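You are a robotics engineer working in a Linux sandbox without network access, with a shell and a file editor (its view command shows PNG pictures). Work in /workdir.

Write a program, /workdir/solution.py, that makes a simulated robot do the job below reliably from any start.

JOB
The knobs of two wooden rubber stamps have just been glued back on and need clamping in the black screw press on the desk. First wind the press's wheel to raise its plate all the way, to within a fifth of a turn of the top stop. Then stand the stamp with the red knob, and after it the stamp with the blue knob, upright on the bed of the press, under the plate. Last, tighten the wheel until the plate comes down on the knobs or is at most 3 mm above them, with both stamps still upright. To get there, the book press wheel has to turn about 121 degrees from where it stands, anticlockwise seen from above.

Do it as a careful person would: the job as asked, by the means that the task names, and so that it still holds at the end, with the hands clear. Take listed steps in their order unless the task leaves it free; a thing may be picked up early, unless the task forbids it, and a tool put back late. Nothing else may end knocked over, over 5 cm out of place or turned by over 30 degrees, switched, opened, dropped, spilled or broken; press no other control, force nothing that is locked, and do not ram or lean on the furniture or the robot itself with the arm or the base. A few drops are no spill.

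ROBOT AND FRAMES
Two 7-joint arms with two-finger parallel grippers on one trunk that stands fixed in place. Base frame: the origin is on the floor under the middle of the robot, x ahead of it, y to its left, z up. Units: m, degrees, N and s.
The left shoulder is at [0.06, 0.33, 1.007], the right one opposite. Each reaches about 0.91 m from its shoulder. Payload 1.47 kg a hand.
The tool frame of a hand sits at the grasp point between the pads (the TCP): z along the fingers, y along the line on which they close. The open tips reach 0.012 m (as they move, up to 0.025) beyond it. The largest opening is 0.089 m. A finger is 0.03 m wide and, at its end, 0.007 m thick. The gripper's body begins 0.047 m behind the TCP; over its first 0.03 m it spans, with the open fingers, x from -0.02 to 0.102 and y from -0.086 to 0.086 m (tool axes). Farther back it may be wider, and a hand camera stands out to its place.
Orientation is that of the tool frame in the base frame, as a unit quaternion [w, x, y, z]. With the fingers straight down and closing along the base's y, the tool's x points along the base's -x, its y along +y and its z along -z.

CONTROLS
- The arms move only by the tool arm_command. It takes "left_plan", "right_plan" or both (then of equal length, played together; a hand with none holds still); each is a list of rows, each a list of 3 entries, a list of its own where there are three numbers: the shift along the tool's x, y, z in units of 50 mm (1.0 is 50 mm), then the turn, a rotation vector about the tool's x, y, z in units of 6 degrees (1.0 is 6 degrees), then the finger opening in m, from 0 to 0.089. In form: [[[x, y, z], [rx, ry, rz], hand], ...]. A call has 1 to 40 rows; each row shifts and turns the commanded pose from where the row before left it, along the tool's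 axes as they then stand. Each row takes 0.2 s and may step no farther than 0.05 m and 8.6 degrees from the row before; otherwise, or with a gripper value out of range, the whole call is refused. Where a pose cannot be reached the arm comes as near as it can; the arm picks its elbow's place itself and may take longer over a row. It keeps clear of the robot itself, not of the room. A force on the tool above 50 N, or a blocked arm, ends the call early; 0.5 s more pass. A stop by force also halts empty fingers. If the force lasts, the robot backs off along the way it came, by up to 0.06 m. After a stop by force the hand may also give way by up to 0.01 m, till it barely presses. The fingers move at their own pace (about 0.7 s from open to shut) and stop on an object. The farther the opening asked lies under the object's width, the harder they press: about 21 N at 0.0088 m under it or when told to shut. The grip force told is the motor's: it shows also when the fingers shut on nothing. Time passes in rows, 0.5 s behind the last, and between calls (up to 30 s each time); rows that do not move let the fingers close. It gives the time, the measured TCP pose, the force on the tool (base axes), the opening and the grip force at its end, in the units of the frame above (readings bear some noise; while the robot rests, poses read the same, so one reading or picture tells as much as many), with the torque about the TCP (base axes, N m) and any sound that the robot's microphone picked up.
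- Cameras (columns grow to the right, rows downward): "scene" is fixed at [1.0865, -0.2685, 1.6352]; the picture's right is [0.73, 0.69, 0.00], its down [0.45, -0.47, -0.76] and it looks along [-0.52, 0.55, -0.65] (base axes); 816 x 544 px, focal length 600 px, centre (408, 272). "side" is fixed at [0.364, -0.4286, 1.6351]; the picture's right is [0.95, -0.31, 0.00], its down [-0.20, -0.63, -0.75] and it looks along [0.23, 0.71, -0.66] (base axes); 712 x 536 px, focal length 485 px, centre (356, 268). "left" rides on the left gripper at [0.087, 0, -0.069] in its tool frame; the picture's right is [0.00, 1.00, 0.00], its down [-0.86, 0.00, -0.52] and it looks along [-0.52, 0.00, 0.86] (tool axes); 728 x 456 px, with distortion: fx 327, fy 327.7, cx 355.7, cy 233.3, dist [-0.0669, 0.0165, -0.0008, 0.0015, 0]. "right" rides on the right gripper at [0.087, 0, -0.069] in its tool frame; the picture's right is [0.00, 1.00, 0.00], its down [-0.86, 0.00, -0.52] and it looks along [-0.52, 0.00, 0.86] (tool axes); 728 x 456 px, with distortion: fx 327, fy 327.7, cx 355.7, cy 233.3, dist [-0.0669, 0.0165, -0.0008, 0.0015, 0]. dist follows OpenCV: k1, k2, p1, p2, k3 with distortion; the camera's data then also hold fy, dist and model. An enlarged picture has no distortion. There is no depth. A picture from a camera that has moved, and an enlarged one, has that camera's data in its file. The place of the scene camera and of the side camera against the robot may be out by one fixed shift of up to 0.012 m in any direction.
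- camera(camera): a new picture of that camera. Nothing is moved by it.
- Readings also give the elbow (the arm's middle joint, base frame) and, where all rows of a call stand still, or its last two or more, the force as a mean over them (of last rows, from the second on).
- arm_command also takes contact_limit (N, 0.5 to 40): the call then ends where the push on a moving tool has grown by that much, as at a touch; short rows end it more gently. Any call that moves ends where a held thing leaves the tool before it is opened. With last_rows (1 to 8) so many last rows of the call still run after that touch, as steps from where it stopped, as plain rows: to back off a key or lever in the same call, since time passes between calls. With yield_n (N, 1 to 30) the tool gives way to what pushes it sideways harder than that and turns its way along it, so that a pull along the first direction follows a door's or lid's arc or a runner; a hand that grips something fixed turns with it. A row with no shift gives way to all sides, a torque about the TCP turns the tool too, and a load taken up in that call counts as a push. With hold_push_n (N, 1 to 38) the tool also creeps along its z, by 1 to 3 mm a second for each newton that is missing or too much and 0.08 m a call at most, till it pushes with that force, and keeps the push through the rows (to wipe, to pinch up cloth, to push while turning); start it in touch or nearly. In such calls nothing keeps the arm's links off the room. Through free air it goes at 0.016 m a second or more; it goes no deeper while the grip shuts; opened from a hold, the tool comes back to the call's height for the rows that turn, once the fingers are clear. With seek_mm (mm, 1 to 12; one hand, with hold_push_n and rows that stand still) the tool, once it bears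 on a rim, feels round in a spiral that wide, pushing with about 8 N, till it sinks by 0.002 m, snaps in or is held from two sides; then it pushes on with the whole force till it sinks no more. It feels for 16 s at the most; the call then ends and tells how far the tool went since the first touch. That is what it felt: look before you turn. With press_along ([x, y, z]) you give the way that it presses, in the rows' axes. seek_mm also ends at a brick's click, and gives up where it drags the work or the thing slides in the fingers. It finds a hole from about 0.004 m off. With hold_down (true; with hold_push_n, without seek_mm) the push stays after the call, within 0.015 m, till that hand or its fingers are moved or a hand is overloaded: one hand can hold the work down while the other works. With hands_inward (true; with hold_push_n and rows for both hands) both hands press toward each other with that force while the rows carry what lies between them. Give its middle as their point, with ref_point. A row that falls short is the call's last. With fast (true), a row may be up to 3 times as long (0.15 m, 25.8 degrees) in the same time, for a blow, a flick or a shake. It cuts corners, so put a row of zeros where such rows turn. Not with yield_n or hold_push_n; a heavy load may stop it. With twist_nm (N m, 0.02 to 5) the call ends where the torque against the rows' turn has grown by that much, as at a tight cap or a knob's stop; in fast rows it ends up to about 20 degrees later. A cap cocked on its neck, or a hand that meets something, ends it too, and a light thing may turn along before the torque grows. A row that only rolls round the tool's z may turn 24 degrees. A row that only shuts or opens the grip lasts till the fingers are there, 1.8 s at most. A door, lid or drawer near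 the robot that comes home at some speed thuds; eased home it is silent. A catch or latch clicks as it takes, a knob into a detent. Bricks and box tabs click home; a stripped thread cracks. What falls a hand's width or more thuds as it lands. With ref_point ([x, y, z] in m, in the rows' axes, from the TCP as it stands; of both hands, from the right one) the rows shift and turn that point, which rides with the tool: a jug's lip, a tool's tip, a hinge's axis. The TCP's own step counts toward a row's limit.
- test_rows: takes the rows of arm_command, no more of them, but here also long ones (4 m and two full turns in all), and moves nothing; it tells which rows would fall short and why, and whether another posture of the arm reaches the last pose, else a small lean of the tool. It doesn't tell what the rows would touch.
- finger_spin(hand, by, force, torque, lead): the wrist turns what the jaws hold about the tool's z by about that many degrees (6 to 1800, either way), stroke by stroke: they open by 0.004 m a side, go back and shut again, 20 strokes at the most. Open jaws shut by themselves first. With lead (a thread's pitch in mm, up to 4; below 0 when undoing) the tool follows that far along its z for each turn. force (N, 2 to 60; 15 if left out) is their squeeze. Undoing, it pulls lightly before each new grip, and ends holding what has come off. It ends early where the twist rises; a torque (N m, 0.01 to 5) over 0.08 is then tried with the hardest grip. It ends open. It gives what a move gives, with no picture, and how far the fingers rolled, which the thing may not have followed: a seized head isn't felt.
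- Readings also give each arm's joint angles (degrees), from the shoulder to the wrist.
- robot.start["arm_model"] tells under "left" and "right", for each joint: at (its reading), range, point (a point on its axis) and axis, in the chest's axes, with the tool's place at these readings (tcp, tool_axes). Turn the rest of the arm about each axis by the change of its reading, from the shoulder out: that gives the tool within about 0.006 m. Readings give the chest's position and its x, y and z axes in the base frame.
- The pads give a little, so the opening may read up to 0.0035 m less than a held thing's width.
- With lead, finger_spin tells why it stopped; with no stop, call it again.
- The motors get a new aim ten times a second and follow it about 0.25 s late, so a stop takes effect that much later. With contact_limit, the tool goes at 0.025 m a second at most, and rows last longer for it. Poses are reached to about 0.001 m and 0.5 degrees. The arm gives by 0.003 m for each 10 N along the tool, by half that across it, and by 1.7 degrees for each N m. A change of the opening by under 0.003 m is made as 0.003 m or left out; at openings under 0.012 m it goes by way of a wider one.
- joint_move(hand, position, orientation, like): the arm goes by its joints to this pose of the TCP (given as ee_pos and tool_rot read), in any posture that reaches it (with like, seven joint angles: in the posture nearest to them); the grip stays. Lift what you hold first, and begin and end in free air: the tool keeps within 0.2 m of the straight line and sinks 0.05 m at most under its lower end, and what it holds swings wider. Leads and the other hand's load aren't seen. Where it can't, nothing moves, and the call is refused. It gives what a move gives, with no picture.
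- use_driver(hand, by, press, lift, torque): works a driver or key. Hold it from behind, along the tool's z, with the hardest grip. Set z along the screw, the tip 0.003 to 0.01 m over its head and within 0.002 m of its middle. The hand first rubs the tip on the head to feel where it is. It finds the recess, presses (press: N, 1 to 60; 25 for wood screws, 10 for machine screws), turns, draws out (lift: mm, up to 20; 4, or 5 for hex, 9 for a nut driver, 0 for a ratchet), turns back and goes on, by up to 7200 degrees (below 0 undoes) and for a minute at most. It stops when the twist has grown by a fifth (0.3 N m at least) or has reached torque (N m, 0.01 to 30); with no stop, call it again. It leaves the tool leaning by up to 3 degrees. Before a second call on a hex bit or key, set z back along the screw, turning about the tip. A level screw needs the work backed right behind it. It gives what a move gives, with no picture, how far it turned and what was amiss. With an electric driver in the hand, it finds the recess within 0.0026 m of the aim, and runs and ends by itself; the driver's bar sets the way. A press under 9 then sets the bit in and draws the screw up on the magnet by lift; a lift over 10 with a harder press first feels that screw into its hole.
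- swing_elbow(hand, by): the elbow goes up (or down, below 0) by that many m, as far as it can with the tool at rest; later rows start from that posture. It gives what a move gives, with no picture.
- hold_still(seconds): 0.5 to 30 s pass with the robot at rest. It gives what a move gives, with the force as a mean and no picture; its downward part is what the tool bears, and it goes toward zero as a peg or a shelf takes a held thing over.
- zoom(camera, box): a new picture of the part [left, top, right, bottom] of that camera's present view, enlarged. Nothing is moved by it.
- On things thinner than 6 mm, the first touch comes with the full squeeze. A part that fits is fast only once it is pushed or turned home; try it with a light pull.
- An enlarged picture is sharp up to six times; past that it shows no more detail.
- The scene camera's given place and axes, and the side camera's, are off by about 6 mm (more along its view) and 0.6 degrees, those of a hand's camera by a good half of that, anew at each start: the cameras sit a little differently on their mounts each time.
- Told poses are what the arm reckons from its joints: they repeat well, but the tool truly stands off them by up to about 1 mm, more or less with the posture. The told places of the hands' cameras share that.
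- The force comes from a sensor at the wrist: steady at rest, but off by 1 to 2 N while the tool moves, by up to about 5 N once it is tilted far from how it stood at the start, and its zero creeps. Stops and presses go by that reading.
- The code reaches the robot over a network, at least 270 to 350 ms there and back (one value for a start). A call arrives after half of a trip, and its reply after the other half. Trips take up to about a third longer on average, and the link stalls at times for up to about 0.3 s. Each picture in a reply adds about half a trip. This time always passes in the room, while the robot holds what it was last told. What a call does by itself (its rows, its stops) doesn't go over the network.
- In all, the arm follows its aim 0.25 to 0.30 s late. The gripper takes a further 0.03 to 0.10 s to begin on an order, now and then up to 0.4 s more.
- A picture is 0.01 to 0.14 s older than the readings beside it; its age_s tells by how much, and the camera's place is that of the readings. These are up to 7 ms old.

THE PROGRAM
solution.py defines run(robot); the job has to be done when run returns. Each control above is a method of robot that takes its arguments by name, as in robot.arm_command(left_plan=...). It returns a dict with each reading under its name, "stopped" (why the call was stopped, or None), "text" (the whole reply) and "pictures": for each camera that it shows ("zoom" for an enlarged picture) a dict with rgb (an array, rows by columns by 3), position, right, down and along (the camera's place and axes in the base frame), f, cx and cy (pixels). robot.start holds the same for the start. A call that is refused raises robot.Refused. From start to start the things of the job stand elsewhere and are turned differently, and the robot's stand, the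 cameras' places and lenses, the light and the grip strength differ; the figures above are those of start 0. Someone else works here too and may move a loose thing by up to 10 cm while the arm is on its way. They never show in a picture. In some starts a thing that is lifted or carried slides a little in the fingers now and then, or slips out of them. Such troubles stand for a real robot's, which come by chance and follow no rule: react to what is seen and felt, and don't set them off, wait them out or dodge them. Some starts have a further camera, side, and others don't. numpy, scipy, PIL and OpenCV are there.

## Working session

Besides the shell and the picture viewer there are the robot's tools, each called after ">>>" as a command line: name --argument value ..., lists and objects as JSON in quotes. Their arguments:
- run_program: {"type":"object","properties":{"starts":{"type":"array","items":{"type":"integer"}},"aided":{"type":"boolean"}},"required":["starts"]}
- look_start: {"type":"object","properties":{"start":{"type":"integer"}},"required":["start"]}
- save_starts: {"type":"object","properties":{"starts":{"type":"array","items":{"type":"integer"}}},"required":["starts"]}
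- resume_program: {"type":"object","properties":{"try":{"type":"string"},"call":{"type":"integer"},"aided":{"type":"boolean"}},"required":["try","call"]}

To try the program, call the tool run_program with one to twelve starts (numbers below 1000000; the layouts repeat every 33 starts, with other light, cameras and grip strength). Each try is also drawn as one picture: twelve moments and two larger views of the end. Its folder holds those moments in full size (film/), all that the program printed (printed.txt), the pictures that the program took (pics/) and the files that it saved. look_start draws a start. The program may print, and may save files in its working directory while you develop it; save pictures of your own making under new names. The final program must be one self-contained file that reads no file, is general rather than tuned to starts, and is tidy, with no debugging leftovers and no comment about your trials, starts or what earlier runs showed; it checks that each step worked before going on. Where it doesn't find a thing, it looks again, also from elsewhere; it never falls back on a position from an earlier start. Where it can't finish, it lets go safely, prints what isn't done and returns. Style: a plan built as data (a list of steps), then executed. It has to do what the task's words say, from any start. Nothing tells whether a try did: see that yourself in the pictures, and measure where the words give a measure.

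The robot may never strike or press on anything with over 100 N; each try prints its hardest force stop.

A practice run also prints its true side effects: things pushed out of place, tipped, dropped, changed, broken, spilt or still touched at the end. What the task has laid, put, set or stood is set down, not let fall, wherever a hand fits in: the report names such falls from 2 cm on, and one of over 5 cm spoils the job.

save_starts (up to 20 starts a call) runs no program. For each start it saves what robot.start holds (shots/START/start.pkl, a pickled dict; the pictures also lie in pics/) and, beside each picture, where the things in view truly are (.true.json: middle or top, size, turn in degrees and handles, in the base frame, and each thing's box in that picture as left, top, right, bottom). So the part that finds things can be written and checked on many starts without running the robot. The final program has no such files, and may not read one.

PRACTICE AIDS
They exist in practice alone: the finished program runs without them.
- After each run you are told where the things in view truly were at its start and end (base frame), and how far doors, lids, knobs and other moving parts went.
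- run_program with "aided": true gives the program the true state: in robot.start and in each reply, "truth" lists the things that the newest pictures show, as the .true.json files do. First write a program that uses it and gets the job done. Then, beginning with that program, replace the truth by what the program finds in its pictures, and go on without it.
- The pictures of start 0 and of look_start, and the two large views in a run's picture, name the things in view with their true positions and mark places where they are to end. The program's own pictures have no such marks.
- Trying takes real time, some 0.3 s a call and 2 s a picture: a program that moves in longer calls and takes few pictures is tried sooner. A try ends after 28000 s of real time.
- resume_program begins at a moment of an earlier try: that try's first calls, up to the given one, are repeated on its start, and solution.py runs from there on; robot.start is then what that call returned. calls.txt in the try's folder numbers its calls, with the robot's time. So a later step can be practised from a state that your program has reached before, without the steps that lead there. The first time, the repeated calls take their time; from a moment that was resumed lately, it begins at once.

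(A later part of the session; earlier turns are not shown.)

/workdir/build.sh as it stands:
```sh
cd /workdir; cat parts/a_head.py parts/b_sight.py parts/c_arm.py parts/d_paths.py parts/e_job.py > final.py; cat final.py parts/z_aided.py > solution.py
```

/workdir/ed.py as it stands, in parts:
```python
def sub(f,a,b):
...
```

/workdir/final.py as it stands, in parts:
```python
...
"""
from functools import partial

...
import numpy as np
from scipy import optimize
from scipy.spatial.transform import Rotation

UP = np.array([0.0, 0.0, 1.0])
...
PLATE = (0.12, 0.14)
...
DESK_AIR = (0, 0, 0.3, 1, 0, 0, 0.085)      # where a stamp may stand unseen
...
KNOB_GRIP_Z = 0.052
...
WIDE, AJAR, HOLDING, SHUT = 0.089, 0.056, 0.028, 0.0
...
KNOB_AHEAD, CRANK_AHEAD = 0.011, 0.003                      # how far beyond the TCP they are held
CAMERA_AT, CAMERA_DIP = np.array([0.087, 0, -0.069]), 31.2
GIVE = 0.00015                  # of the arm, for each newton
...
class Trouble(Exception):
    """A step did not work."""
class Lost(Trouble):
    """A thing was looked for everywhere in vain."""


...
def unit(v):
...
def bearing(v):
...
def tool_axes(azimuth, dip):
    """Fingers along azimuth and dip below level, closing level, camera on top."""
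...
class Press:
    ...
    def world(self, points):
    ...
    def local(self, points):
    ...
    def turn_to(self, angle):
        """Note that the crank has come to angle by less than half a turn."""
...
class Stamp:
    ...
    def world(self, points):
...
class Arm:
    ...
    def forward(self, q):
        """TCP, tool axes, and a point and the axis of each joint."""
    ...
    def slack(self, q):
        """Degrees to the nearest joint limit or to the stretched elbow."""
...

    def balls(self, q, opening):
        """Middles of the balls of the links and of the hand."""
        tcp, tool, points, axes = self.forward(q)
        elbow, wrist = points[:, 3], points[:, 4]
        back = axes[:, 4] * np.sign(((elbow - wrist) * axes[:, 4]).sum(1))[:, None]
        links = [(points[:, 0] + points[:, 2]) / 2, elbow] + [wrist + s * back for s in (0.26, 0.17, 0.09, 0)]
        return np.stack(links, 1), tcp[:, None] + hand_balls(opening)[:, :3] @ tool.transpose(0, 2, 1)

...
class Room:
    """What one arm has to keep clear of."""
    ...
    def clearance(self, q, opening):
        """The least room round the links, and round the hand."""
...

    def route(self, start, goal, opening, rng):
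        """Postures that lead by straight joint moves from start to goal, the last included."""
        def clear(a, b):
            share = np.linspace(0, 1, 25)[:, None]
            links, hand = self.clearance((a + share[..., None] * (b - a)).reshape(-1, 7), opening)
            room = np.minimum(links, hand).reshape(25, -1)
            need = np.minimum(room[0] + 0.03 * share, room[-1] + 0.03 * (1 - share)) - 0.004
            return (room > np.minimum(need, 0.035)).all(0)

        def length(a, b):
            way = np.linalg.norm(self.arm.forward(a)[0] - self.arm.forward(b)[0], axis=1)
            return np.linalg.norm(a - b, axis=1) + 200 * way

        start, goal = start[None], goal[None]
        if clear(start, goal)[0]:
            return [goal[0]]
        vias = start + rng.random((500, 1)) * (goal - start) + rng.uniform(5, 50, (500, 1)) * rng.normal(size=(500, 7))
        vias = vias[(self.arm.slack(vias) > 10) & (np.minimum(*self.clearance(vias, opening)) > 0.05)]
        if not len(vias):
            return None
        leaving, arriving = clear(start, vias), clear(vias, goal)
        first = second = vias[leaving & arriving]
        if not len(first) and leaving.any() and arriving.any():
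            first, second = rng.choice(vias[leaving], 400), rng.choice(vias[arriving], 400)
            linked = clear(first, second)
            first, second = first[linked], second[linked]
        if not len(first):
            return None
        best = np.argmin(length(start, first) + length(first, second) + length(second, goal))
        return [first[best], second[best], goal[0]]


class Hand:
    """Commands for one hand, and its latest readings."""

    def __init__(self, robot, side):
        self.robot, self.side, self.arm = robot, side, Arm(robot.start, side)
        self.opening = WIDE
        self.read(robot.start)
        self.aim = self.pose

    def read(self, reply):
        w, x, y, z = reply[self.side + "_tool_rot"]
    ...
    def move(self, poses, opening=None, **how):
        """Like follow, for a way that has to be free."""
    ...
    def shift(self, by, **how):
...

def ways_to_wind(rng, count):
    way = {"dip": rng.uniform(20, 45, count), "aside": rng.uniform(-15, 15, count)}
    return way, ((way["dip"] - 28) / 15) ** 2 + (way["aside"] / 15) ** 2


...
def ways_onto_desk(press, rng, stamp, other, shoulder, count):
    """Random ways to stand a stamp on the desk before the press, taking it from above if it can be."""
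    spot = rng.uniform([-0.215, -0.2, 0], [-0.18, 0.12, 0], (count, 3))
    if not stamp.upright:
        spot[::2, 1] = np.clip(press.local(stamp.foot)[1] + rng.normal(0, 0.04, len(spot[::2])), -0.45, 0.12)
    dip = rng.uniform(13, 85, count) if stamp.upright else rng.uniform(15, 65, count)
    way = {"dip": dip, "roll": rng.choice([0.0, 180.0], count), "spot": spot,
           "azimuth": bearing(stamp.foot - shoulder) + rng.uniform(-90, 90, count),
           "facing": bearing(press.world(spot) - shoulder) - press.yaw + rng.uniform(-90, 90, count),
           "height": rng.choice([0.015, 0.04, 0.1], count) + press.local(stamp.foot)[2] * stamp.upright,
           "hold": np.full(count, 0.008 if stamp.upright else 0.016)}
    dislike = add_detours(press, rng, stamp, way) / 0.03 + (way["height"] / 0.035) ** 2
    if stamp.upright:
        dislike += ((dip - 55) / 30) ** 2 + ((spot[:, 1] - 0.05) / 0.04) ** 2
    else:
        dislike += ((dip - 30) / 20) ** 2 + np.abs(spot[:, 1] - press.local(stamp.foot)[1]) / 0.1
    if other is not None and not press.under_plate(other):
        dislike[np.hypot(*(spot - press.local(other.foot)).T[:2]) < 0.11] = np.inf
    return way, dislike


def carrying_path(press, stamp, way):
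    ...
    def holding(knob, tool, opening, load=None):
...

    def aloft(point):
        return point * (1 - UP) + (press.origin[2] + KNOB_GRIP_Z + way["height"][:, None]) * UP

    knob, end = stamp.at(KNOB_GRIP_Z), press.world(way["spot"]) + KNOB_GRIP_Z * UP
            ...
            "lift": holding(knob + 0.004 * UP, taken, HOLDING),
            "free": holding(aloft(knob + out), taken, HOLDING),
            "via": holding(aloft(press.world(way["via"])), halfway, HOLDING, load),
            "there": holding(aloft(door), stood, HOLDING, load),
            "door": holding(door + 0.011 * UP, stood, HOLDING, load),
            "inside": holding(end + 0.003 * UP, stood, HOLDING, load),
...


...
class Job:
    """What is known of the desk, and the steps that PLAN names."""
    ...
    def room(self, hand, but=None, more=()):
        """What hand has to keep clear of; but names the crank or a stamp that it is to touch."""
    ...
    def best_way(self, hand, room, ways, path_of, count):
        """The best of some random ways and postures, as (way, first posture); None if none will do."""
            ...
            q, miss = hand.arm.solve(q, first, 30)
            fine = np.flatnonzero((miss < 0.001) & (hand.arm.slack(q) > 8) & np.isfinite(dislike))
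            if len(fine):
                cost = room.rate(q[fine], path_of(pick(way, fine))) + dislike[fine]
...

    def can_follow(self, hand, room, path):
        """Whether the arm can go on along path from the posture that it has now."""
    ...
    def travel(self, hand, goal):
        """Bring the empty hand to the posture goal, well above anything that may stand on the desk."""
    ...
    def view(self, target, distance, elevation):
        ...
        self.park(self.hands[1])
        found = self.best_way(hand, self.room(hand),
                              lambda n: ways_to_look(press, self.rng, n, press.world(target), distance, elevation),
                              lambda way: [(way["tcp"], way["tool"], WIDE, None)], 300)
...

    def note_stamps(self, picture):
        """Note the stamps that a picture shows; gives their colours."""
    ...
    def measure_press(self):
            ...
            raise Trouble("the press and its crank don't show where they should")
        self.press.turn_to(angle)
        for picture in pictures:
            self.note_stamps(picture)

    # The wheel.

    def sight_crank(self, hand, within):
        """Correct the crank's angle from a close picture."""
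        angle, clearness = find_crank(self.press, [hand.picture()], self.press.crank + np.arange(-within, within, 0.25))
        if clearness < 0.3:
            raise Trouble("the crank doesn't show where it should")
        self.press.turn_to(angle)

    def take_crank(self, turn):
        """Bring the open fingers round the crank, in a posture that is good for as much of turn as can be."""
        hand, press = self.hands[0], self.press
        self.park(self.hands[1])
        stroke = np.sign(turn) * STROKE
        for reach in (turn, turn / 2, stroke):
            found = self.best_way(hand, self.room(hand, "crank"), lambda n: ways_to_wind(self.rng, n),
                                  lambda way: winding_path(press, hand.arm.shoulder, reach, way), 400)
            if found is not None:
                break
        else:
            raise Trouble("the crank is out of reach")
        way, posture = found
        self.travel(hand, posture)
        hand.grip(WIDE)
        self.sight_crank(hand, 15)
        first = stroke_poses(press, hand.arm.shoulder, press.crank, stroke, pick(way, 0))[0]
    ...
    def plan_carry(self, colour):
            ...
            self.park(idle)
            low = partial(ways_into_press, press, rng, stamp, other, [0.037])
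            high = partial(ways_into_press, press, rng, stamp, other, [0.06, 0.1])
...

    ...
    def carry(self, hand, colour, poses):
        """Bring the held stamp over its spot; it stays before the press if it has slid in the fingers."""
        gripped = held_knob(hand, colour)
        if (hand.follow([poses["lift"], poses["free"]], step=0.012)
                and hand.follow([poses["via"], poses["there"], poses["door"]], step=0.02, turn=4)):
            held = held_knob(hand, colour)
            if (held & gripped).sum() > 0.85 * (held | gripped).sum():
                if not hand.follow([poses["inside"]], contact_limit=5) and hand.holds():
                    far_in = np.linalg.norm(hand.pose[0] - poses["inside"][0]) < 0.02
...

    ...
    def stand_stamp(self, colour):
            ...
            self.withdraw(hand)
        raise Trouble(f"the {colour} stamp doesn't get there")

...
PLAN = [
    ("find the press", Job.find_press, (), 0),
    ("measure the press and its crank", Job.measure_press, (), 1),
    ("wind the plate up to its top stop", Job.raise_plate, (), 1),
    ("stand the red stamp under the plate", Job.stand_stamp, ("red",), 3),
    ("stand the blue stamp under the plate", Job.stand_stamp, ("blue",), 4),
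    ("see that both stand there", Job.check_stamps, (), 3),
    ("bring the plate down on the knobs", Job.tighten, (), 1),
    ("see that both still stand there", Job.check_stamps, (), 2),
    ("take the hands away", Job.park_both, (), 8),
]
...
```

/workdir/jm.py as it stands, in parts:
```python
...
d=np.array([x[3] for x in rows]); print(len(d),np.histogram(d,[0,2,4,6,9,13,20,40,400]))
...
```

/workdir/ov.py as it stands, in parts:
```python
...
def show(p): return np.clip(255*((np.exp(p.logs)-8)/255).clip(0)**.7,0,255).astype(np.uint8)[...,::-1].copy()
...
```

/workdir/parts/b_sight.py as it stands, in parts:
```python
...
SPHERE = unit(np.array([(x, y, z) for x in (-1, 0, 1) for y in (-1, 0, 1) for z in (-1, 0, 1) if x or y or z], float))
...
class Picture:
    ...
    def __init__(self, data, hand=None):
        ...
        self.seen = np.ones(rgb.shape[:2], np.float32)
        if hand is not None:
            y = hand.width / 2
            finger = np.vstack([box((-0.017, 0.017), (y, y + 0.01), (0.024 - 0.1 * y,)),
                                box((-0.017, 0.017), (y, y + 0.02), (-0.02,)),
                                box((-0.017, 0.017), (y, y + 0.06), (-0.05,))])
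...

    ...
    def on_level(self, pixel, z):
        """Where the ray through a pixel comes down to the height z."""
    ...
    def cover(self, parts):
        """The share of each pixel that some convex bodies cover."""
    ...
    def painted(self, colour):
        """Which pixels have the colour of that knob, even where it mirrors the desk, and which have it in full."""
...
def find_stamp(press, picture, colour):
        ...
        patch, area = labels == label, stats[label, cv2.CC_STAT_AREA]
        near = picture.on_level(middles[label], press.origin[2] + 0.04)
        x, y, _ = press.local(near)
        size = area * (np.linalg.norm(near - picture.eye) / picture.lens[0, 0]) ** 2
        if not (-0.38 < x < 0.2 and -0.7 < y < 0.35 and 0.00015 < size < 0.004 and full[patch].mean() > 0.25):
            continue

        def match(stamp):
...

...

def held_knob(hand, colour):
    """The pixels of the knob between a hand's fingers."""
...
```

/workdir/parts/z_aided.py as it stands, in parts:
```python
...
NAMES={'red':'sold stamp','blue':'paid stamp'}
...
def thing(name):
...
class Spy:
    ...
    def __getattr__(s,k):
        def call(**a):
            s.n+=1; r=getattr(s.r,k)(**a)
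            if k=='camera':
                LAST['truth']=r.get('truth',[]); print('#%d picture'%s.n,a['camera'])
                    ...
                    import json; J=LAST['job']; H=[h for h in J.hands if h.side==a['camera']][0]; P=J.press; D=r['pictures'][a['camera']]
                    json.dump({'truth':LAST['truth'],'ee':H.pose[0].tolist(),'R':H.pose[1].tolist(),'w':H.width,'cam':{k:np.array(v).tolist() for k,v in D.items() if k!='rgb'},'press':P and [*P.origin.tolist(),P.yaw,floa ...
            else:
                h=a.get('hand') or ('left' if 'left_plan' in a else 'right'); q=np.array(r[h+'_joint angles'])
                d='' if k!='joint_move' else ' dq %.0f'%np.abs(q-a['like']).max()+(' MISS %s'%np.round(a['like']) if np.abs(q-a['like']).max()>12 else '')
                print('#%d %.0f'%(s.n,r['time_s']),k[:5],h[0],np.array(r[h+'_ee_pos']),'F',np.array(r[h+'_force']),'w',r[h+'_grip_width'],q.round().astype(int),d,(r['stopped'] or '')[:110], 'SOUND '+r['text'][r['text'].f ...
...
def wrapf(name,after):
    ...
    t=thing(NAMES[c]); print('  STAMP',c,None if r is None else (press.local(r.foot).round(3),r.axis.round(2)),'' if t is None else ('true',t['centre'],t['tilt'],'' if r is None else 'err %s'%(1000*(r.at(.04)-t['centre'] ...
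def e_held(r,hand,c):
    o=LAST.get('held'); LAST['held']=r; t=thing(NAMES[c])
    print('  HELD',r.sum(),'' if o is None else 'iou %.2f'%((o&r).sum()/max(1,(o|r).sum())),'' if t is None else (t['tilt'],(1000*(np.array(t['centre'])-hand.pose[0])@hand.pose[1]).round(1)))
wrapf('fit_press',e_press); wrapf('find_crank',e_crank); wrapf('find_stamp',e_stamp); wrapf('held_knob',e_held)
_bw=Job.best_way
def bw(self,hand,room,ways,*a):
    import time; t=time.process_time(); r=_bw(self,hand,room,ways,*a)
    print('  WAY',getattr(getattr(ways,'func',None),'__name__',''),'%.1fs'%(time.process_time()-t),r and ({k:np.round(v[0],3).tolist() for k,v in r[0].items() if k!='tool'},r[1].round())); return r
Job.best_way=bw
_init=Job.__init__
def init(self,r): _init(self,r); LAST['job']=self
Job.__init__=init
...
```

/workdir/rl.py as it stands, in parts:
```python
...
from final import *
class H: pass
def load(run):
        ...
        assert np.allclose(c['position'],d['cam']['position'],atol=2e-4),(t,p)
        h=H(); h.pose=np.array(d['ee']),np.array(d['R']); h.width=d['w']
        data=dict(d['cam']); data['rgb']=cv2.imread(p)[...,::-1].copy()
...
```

View /workdir/view/a.png

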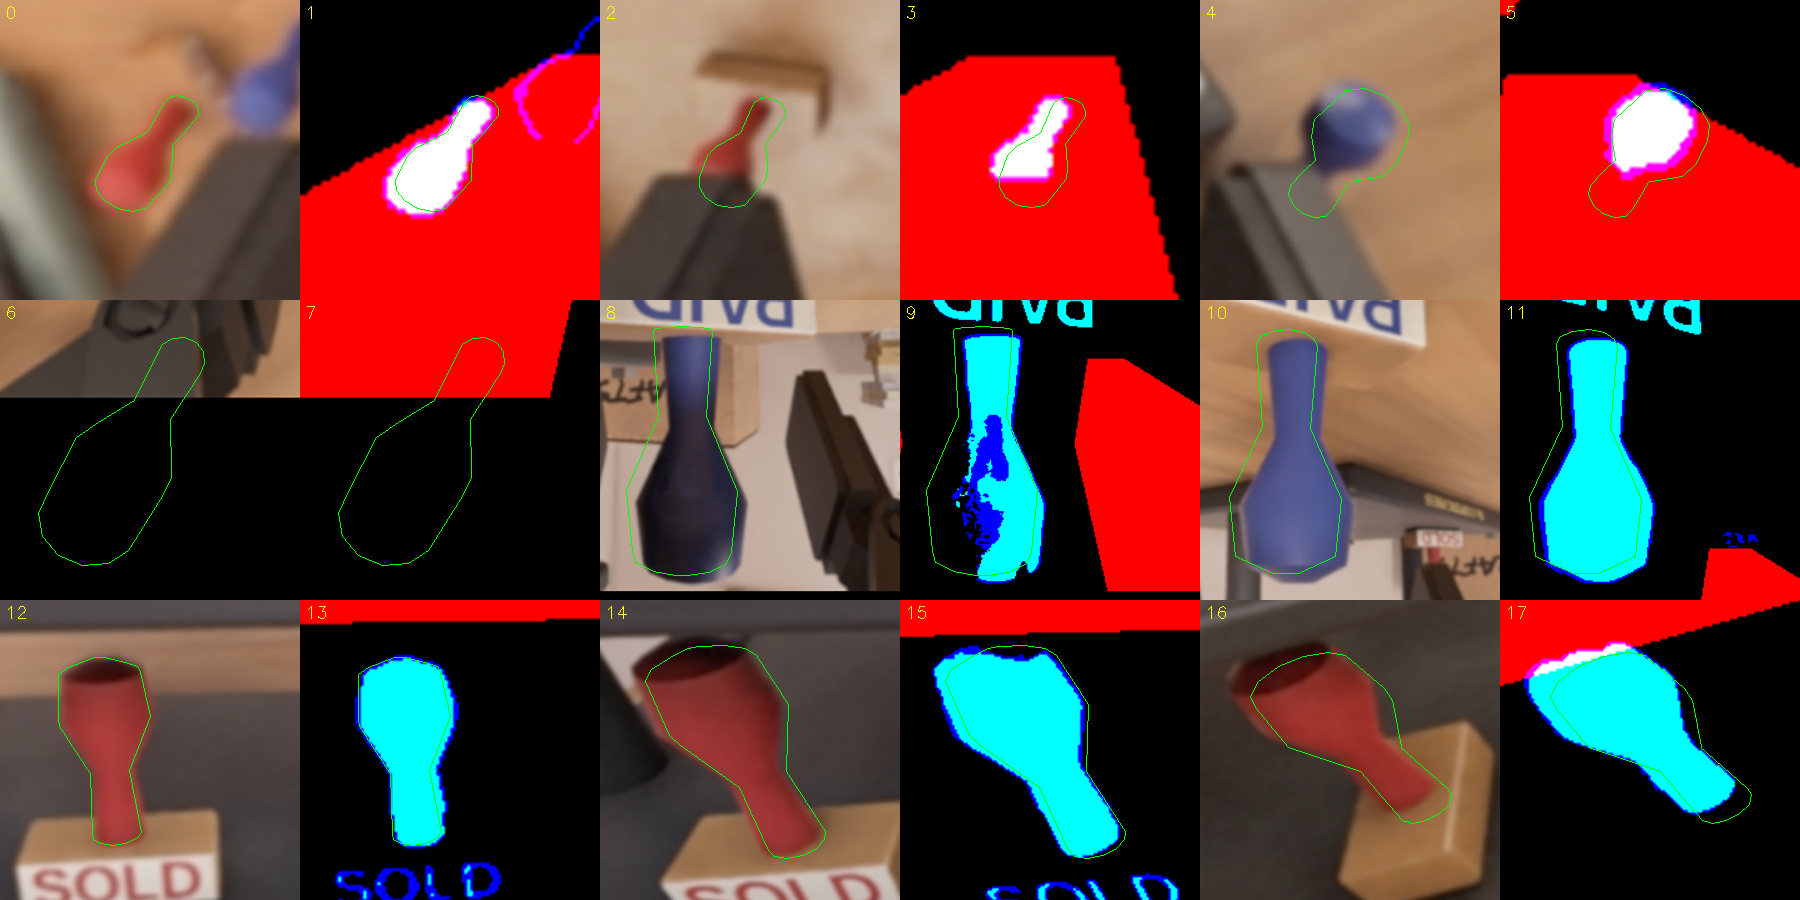

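```bash
cd /workdir && export OMP_NUM_THREADS=1 && python - <<'E'
from ed import sub
def cut(f,a,b,new):
    p='parts/'+f; s=open(p).read(); i=s.index(a); j=s.index(b,i) if b else len(s); open(p,'w').write(s[:i]+new+s[j:])
# ---- sight
sub('b_sight.py','''        near = picture.on_level(middles[label], press.origin[2] + 0.04)
        x, y, _ = press.local(near)
        size = area * (np.linalg.norm(near - picture.eye) / picture.lens[0, 0]) ** 2
        if not (-0.38 < x < 0.2 and -0.7 < y < 0.35 and 0.00015 < size < 0.004 and full[patch].mean() > 0.25):
            continue
''','''        near = np.array([picture.on_level(middles[label], press.origin[2] + z) for z in (0.015, 0.05, 0.085)])
        x, y, _ = press.local(near).T
        size = area * (np.linalg.norm(near - picture.eye, axis=1) / picture.lens[0, 0]) ** 2
        likely = (-0.36 < x) & (x < 0.15) & (-0.66 < y) & (y < 0.33) & (0.0002 < size) & (size < 0.0025)
        if not likely.any() or full[patch].mean() < 0.25:
            continue
''')
cut('b_sight.py','def held_knob',None,'''def knob_level(hand, colour):
    """How high the top of a held knob shows between the fingers, in about m; zero if it doesn't show."""
    picture = hand.picture()
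    rows, _ = np.nonzero(picture.painted(colour)[1] & picture.cover([hand.pose[0] + 0.035 * SPHERE]))
    return 0.16 * (len(picture.seen) - np.percentile(rows, 3)) / picture.lens[1, 1] if len(rows) > 200 else 0.0
''')
sub('b_sight.py','''        if hand is not None:
            y = hand.width / 2
''','''        if hand is not None:
            self.eye += hand.pose[1] @ hand.camera_shift
            y = hand.width / 2
''')
# ---- arm
sub('c_arm.py','''        self.opening = WIDE
        self.read''','''        self.opening = WIDE
        self.camera_shift = np.zeros(3)     # from its given place to its true one, in the tool frame
        self.read''')
sub('c_arm.py','''    def balls(self, q, opening):''','''    def elbow_up(self, q):
        """Above zero for postures that a joint move keeps to: the elbow over the wrist, or pointing upward."""
        points = self.forward(q)[2]
        line, elbow = unit(points[:, 4] - self.shoulder), points[:, 3] - self.shoulder
        out, upward = (unit(v - line * (v * line).sum(1, keepdims=True)) for v in (elbow, UP))
        return np.maximum((out * upward).sum(1) - 0.55, 5 * (points[:, 3, 2] - points[:, 4, 2]))

    def balls(self, q, opening):''')
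cut('c_arm.py','    def route(self','\n\nclass Hand','''    def route(self, start, goal, opening, rng):
        """Postures that lead by straight joint moves from start to goal, the last included; else None."""
        vias = start + rng.random((1500, 1)) * (goal - start) + rng.uniform(5, 60, (1500, 1)) * rng.normal(size=(1500, 7))
        vias = vias[(self.arm.slack(vias) > 15) & (self.arm.elbow_up(vias) > 0.1)]
        stops = np.vstack([start, goal, vias[np.minimum(*self.clearance(vias, opening)) > 0.07][:150]])
        tcps = self.arm.forward(stops)[0]
        ends = np.maximum(np.minimum(*self.clearance(stops[:2], opening)), -0.02)
        lengths = np.linalg.norm(stops[:, None] - stops, axis=2) + 200 * np.linalg.norm(tcps[:, None] - tcps, axis=2) + 20

        @cache
        def clear(a, b):
            """The room that is asked for grows with the distance from the route's ends."""
            q = np.linspace(stops[a], stops[b], 3 + int(np.abs(stops[a] - stops[b]).max() / 1.5))
            far = np.linalg.norm(self.arm.forward(q)[0][:, None] - tcps[:2], axis=2)
            need = np.minimum((ends + 0.15 * far).min(1) - 0.004, 0.05)
            return ((np.minimum(*self.clearance(q, opening)) > need).all()
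                    and (self.arm.elbow_up(q[np.abs(q - start).max(1) > 35]) > -0.1).all())

        for _ in range(600):
            before, way = csgraph.dijkstra(lengths, indices=0, return_predecessors=True)[1], [1]
            if before[1] < 0:
                break
            while way[0] != 0:
                way.insert(0, before[way[0]])
            blocked = [(a, b) for a, b in zip(way, way[1:]) if not clear(a, b)]
            if not blocked:
                return stops[way[1:]]
            for a, b in blocked:
                lengths[a, b] = np.inf
        return None
''')
sub('a_head.py','from functools import partial','from functools import cache, partial')
sub('a_head.py','from scipy import optimize\n','from scipy import optimize\nfrom scipy.sparse import csgraph\n')
sub('a_head.py','''CAMERA_AT, CAMERA_DIP''','''TIP_AHEAD, TIP_HALF_WIDTH = 0.012, 0.011                    # of the wide open fingers
CAMERA_AT, CAMERA_DIP''')
# ---- paths
sub('d_paths.py','''def ways_to_wind(''','''def ways_to_touch(press, rng, count):
    """Random poses over the desk before the press, with the fingers pointing steeply down."""
    spot = rng.uniform([-0.225, -0.14, 0.125], [-0.185, 0.14, 0.125], (count, 3))
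    aside, dip = rng.uniform(-60, 60, count), rng.uniform(55, 80, count)
    way = {"tcp": press.world(spot), "tool": tool_axes(press.yaw + aside, dip)}
    return way, (aside / 40) ** 2 + ((dip - 70) / 15) ** 2 + ((spot[:, 1] - 0.08) / 0.08) ** 2


def ways_to_wind(''')
sub('d_paths.py','''    way = {"dip": dip, "roll": rng.choice([0.0, 180.0], count), "spot": spot,
           "azimuth": bearing(stamp.foot - shoulder) + rng.uniform(-90, 90, count),
           "facing": bearing(press.world(spot) - shoulder) - press.yaw + rng.uniform(-90, 90, count),
           "height": rng.choice([0.015, 0.04, 0.1], count) + press.local(stamp.foot)[2] * stamp.upright,
''','''    way = {"dip": dip, "roll": rng.choice([0.0] if stamp.upright else [0.0, 180.0], count), "spot": spot,
           "azimuth": bearing(stamp.foot - shoulder) + rng.uniform(-110, 110, count),
           "facing": bearing(press.world(spot) - shoulder) - press.yaw + rng.uniform(-110, 110, count),
           "height": rng.choice([0.01, 0.037, 0.1] if stamp.upright else [0.03, 0.06, 0.1], count),
''')
sub('d_paths.py','''    def aloft(point):
        return point * (1 - UP) + (press.origin[2] + KNOB_GRIP_Z + way["height"][:, None]) * UP
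''','''    def aloft(point, least=0.0):
        return point * (1 - UP) + np.maximum(press.origin[2] + KNOB_GRIP_Z + way["height"][:, None], least) * UP
''')
sub('d_paths.py','holding(aloft(knob + out), taken, HOLDING)','holding(aloft(knob + out, knob[2] + 0.008), taken, HOLDING)')
sub('d_paths.py','''            "door": holding(door + 0.011 * UP,''','''            "door": holding(door + 0.01 * UP,''')
# ---- job
sub('e_job.py','''            fine = np.flatnonzero((miss < 0.001) & (hand.arm.slack(q) > 8) & np.isfinite(dislike))
''','''            fine = np.flatnonzero((miss < 0.001) & (hand.arm.slack(q) > 8) & (hand.arm.elbow_up(q) > 0) & (dislike < np.inf))
''')
sub('e_job.py','''        found = self.best_way(hand, self.room(hand),
                              lambda n: ways_to_look''','''        found = self.best_way(hand, self.room(hand, more=[DESK_AIR]),
                              lambda n: ways_to_look''')
sub('e_job.py','''        self.press.turn_to(angle)
        for picture in pictures:
            self.note_stamps(picture)
''','''        self.press.turn_to(angle)
        for picture in pictures:
            self.note_stamps(picture)

    def feel_desk(self):
        """Touch the desk lightly for its true height; what the camera was out by is kept as its shift."""
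        hand, press = self.hands[0], self.press
        sighted = hand.pose[1]
        for _ in range(4):
            found = self.best_way(hand, self.room(hand), partial(ways_to_touch, press, self.rng),
                                  lambda way: [(way["tcp"] - z * UP, way["tool"], WIDE, None) for z in (0, 0.095)], 400)
            if found is None:
                break
            self.travel(hand, found[1])
            self.note_stamps(hand.picture())
            over, tool = hand.aim
            if not self.can_follow(hand, self.room(hand), [(over[None] - 0.095 * UP, tool[None], WIDE, None)]):
                continue
            touched = (hand.shift(-0.092 * UP, contact_limit=4)
                       and not hand.shift(-0.036 * UP, step=0.002, contact_limit=3))
            level = hand.pose[0][2] - np.abs(hand.pose[1][2]) @ [TIP_HALF_WIDTH, 0, TIP_AHEAD]
            hand.move([(over, tool)])
            if touched:
                error = (level - press.origin[2]) * UP
                press.origin += error
                hand.camera_shift += sighted.T @ error
                return
        raise Trouble("the desk could not be felt")
''')
cut('e_job.py','            low = partial(ways_into_press','                found = self.best_way','''            low, higher, high = (partial(ways_into_press, press, rng, stamp, other, heights)
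                                 for heights in ([0.01], [0.036], [0.06, 0.1]))
            desk = partial(ways_onto_desk, press, rng, stamp, other, hand.arm.shoulder)
            before_press = abs(press.local(stamp.foot)[1]) < PLATE[1]
            for ways in [low, higher, *([high, desk] if before_press else [desk, high])] if stamp.upright else [desk]:
''')
sub('e_job.py','''        gripped = held_knob(hand, colour)
''','''        gripped = knob_level(hand, colour)
''')
sub('e_job.py','''            held = held_knob(hand, colour)
            if (held & gripped).sum() > 0.85 * (held | gripped).sum():
''','''            if abs(knob_level(hand, colour) - gripped) < 0.004:
''')
sub('e_job.py','''    ("wind the plate up to its top stop", Job.raise_plate, (), 1),
    ("stand the red stamp under the plate", Job.stand_stamp, ("red",), 3),
    ("stand the blue stamp under the plate", Job.stand_stamp, ("blue",), 4),
    ("see that both stand there", Job.check_stamps, (), 3),
    ("bring the plate down on the knobs", Job.tighten, (), 1),
    ("see that both still stand there", Job.check_stamps, (), 2),
    ("take the hands away", Job.park_both, (), 8),''','''    ("feel the height of the desk", Job.feel_desk, (), 1),
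    ("wind the plate up to its top stop", Job.raise_plate, (), 1),
    ("stand the red stamp under the plate", Job.stand_stamp, ("red",), 4),
    ("stand the blue stamp under the plate", Job.stand_stamp, ("blue",), 5),
    ("see that both stand there", Job.check_stamps, (), 4),
    ("bring the plate down on the knobs", Job.tighten, (), 1),
    ("see that both still stand there", Job.check_stamps, (), 3),
    ("take the hands away", Job.park_both, (), 9),''')
sub('e_job.py','''        raise Trouble(f"the {colour} stamp doesn't get there")''','''        raise Hopeless(f"the {colour} stamp doesn't get there")''')
import re
for f in('a_head.py','e_job.py'):
    s=open('parts/'+f).read(); open('parts/'+f,'w').write(s.replace('Lost','Hopeless').replace('A thing was looked for everywhere in vain.','A step did not work in any of the ways that were tried.'))
cut('z_aided.py','def e_held','_bw=','''def e_held(r,hand,c):
    t=thing(NAMES[c]); print('  HELD %.4f'%r,'' if t is None else (t['tilt'],(1000*(np.array(t['centre'])-hand.pose[0])@hand.pose[1]).round(1)))
wrapf('fit_press',e_press); wrapf('find_crank',e_crank); wrapf('find_stamp',e_stamp); wrapf('knob_level',e_held)
_rt=Room.route
def rt(self,*a):
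    import time; t=time.process_time(); r=_rt(self,*a); print('  ROUTE %.1fs'%(time.process_time()-t),None if r is None else len(r)); return r
Room.route=rt
def fd(self):
    Job.feel_desk(self); print('  DESK',self.press.origin,self.hands[0].camera_shift,'dip %.1f'%np.degrees(np.arcsin(-self.hands[0].pose[1][2,2])))
PLAN[2]=(PLAN[2][0],fd,*PLAN[2][2:])
''')
sub('z_aided.py',"s.n+=1; r=getattr(s.r,k)(**a)\n","""s.n+=1
            try: r=getattr(s.r,k)(**a)
            except s.Refused as e: print('#%d REFUSED'%s.n,k,np.round(a.get('like',0)),str(e)[:100]); raise
""")
sub('z_aided.py',"np.abs(q-a['like']).max()>12","np.abs(q-a['like']).max()>8")
E
sed -i 's/^class H: pass/class H: camera_shift=np.zeros(3)/' rl.py
python - <<'E'
from ed import sub
sub('z_aided.py',"'w':H.width,","'w':H.width,'shift':H.camera_shift.tolist(),")
s=open('/workdir/rl.py').read().replace("h.width=d['w']","h.width=d['w']; h.camera_shift=np.array(d.get('shift',[0,0,0.]))"); open('/workdir/rl.py','w').write(s)
E
sh build.sh; python -m pyflakes final.py 2>&1 | head; python --version; python stest.py runs/013_start4
cat >> jm.py <<'E'
eu=A.elbow_up(Q); print('up',[(lo,(eu>lo).sum(),np.sort(d[eu>lo])[-6:]) for lo in(-.3,-.1,0,.1)])
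E
python jm.py "runs/012*" "runs/013*" | tail -1
```

```text
python3.13: No module named pyflakes
Python 3.13.15
runs/013_start4
  red 6:6.6 9:6.8 54:3.3 56:3.4 67:3.9 75:4.2 77:4.1 90:3.0 94:4.5 96:4.5 107:4.1 111:- 113:- 124:3.9 129:5.7 131:5.2 142:5.1 152:11.0 214:7.8 
  blue 6:6.7 9:- 54:- 56:- 67:- 75:7.2 77:7.3 90:- 94:- 96:- 107:- 111:4.7 113:4.9 124:4.4 129:4.5 131:4.5 142:3.4 152:7.7 214:6.0 
up [(-0.3, np.int64(514), array([20, 25, 25, 27, 49, 85])), (-0.1, np.int64(497), array([ 9, 11, 12, 25, 49, 85])), (0, np.int64(486), array([ 9, 11, 12, 25, 49, 85])), (0.1, np.int64(479), array([ 9, 11, 12, 25, 49, 85]))]
```

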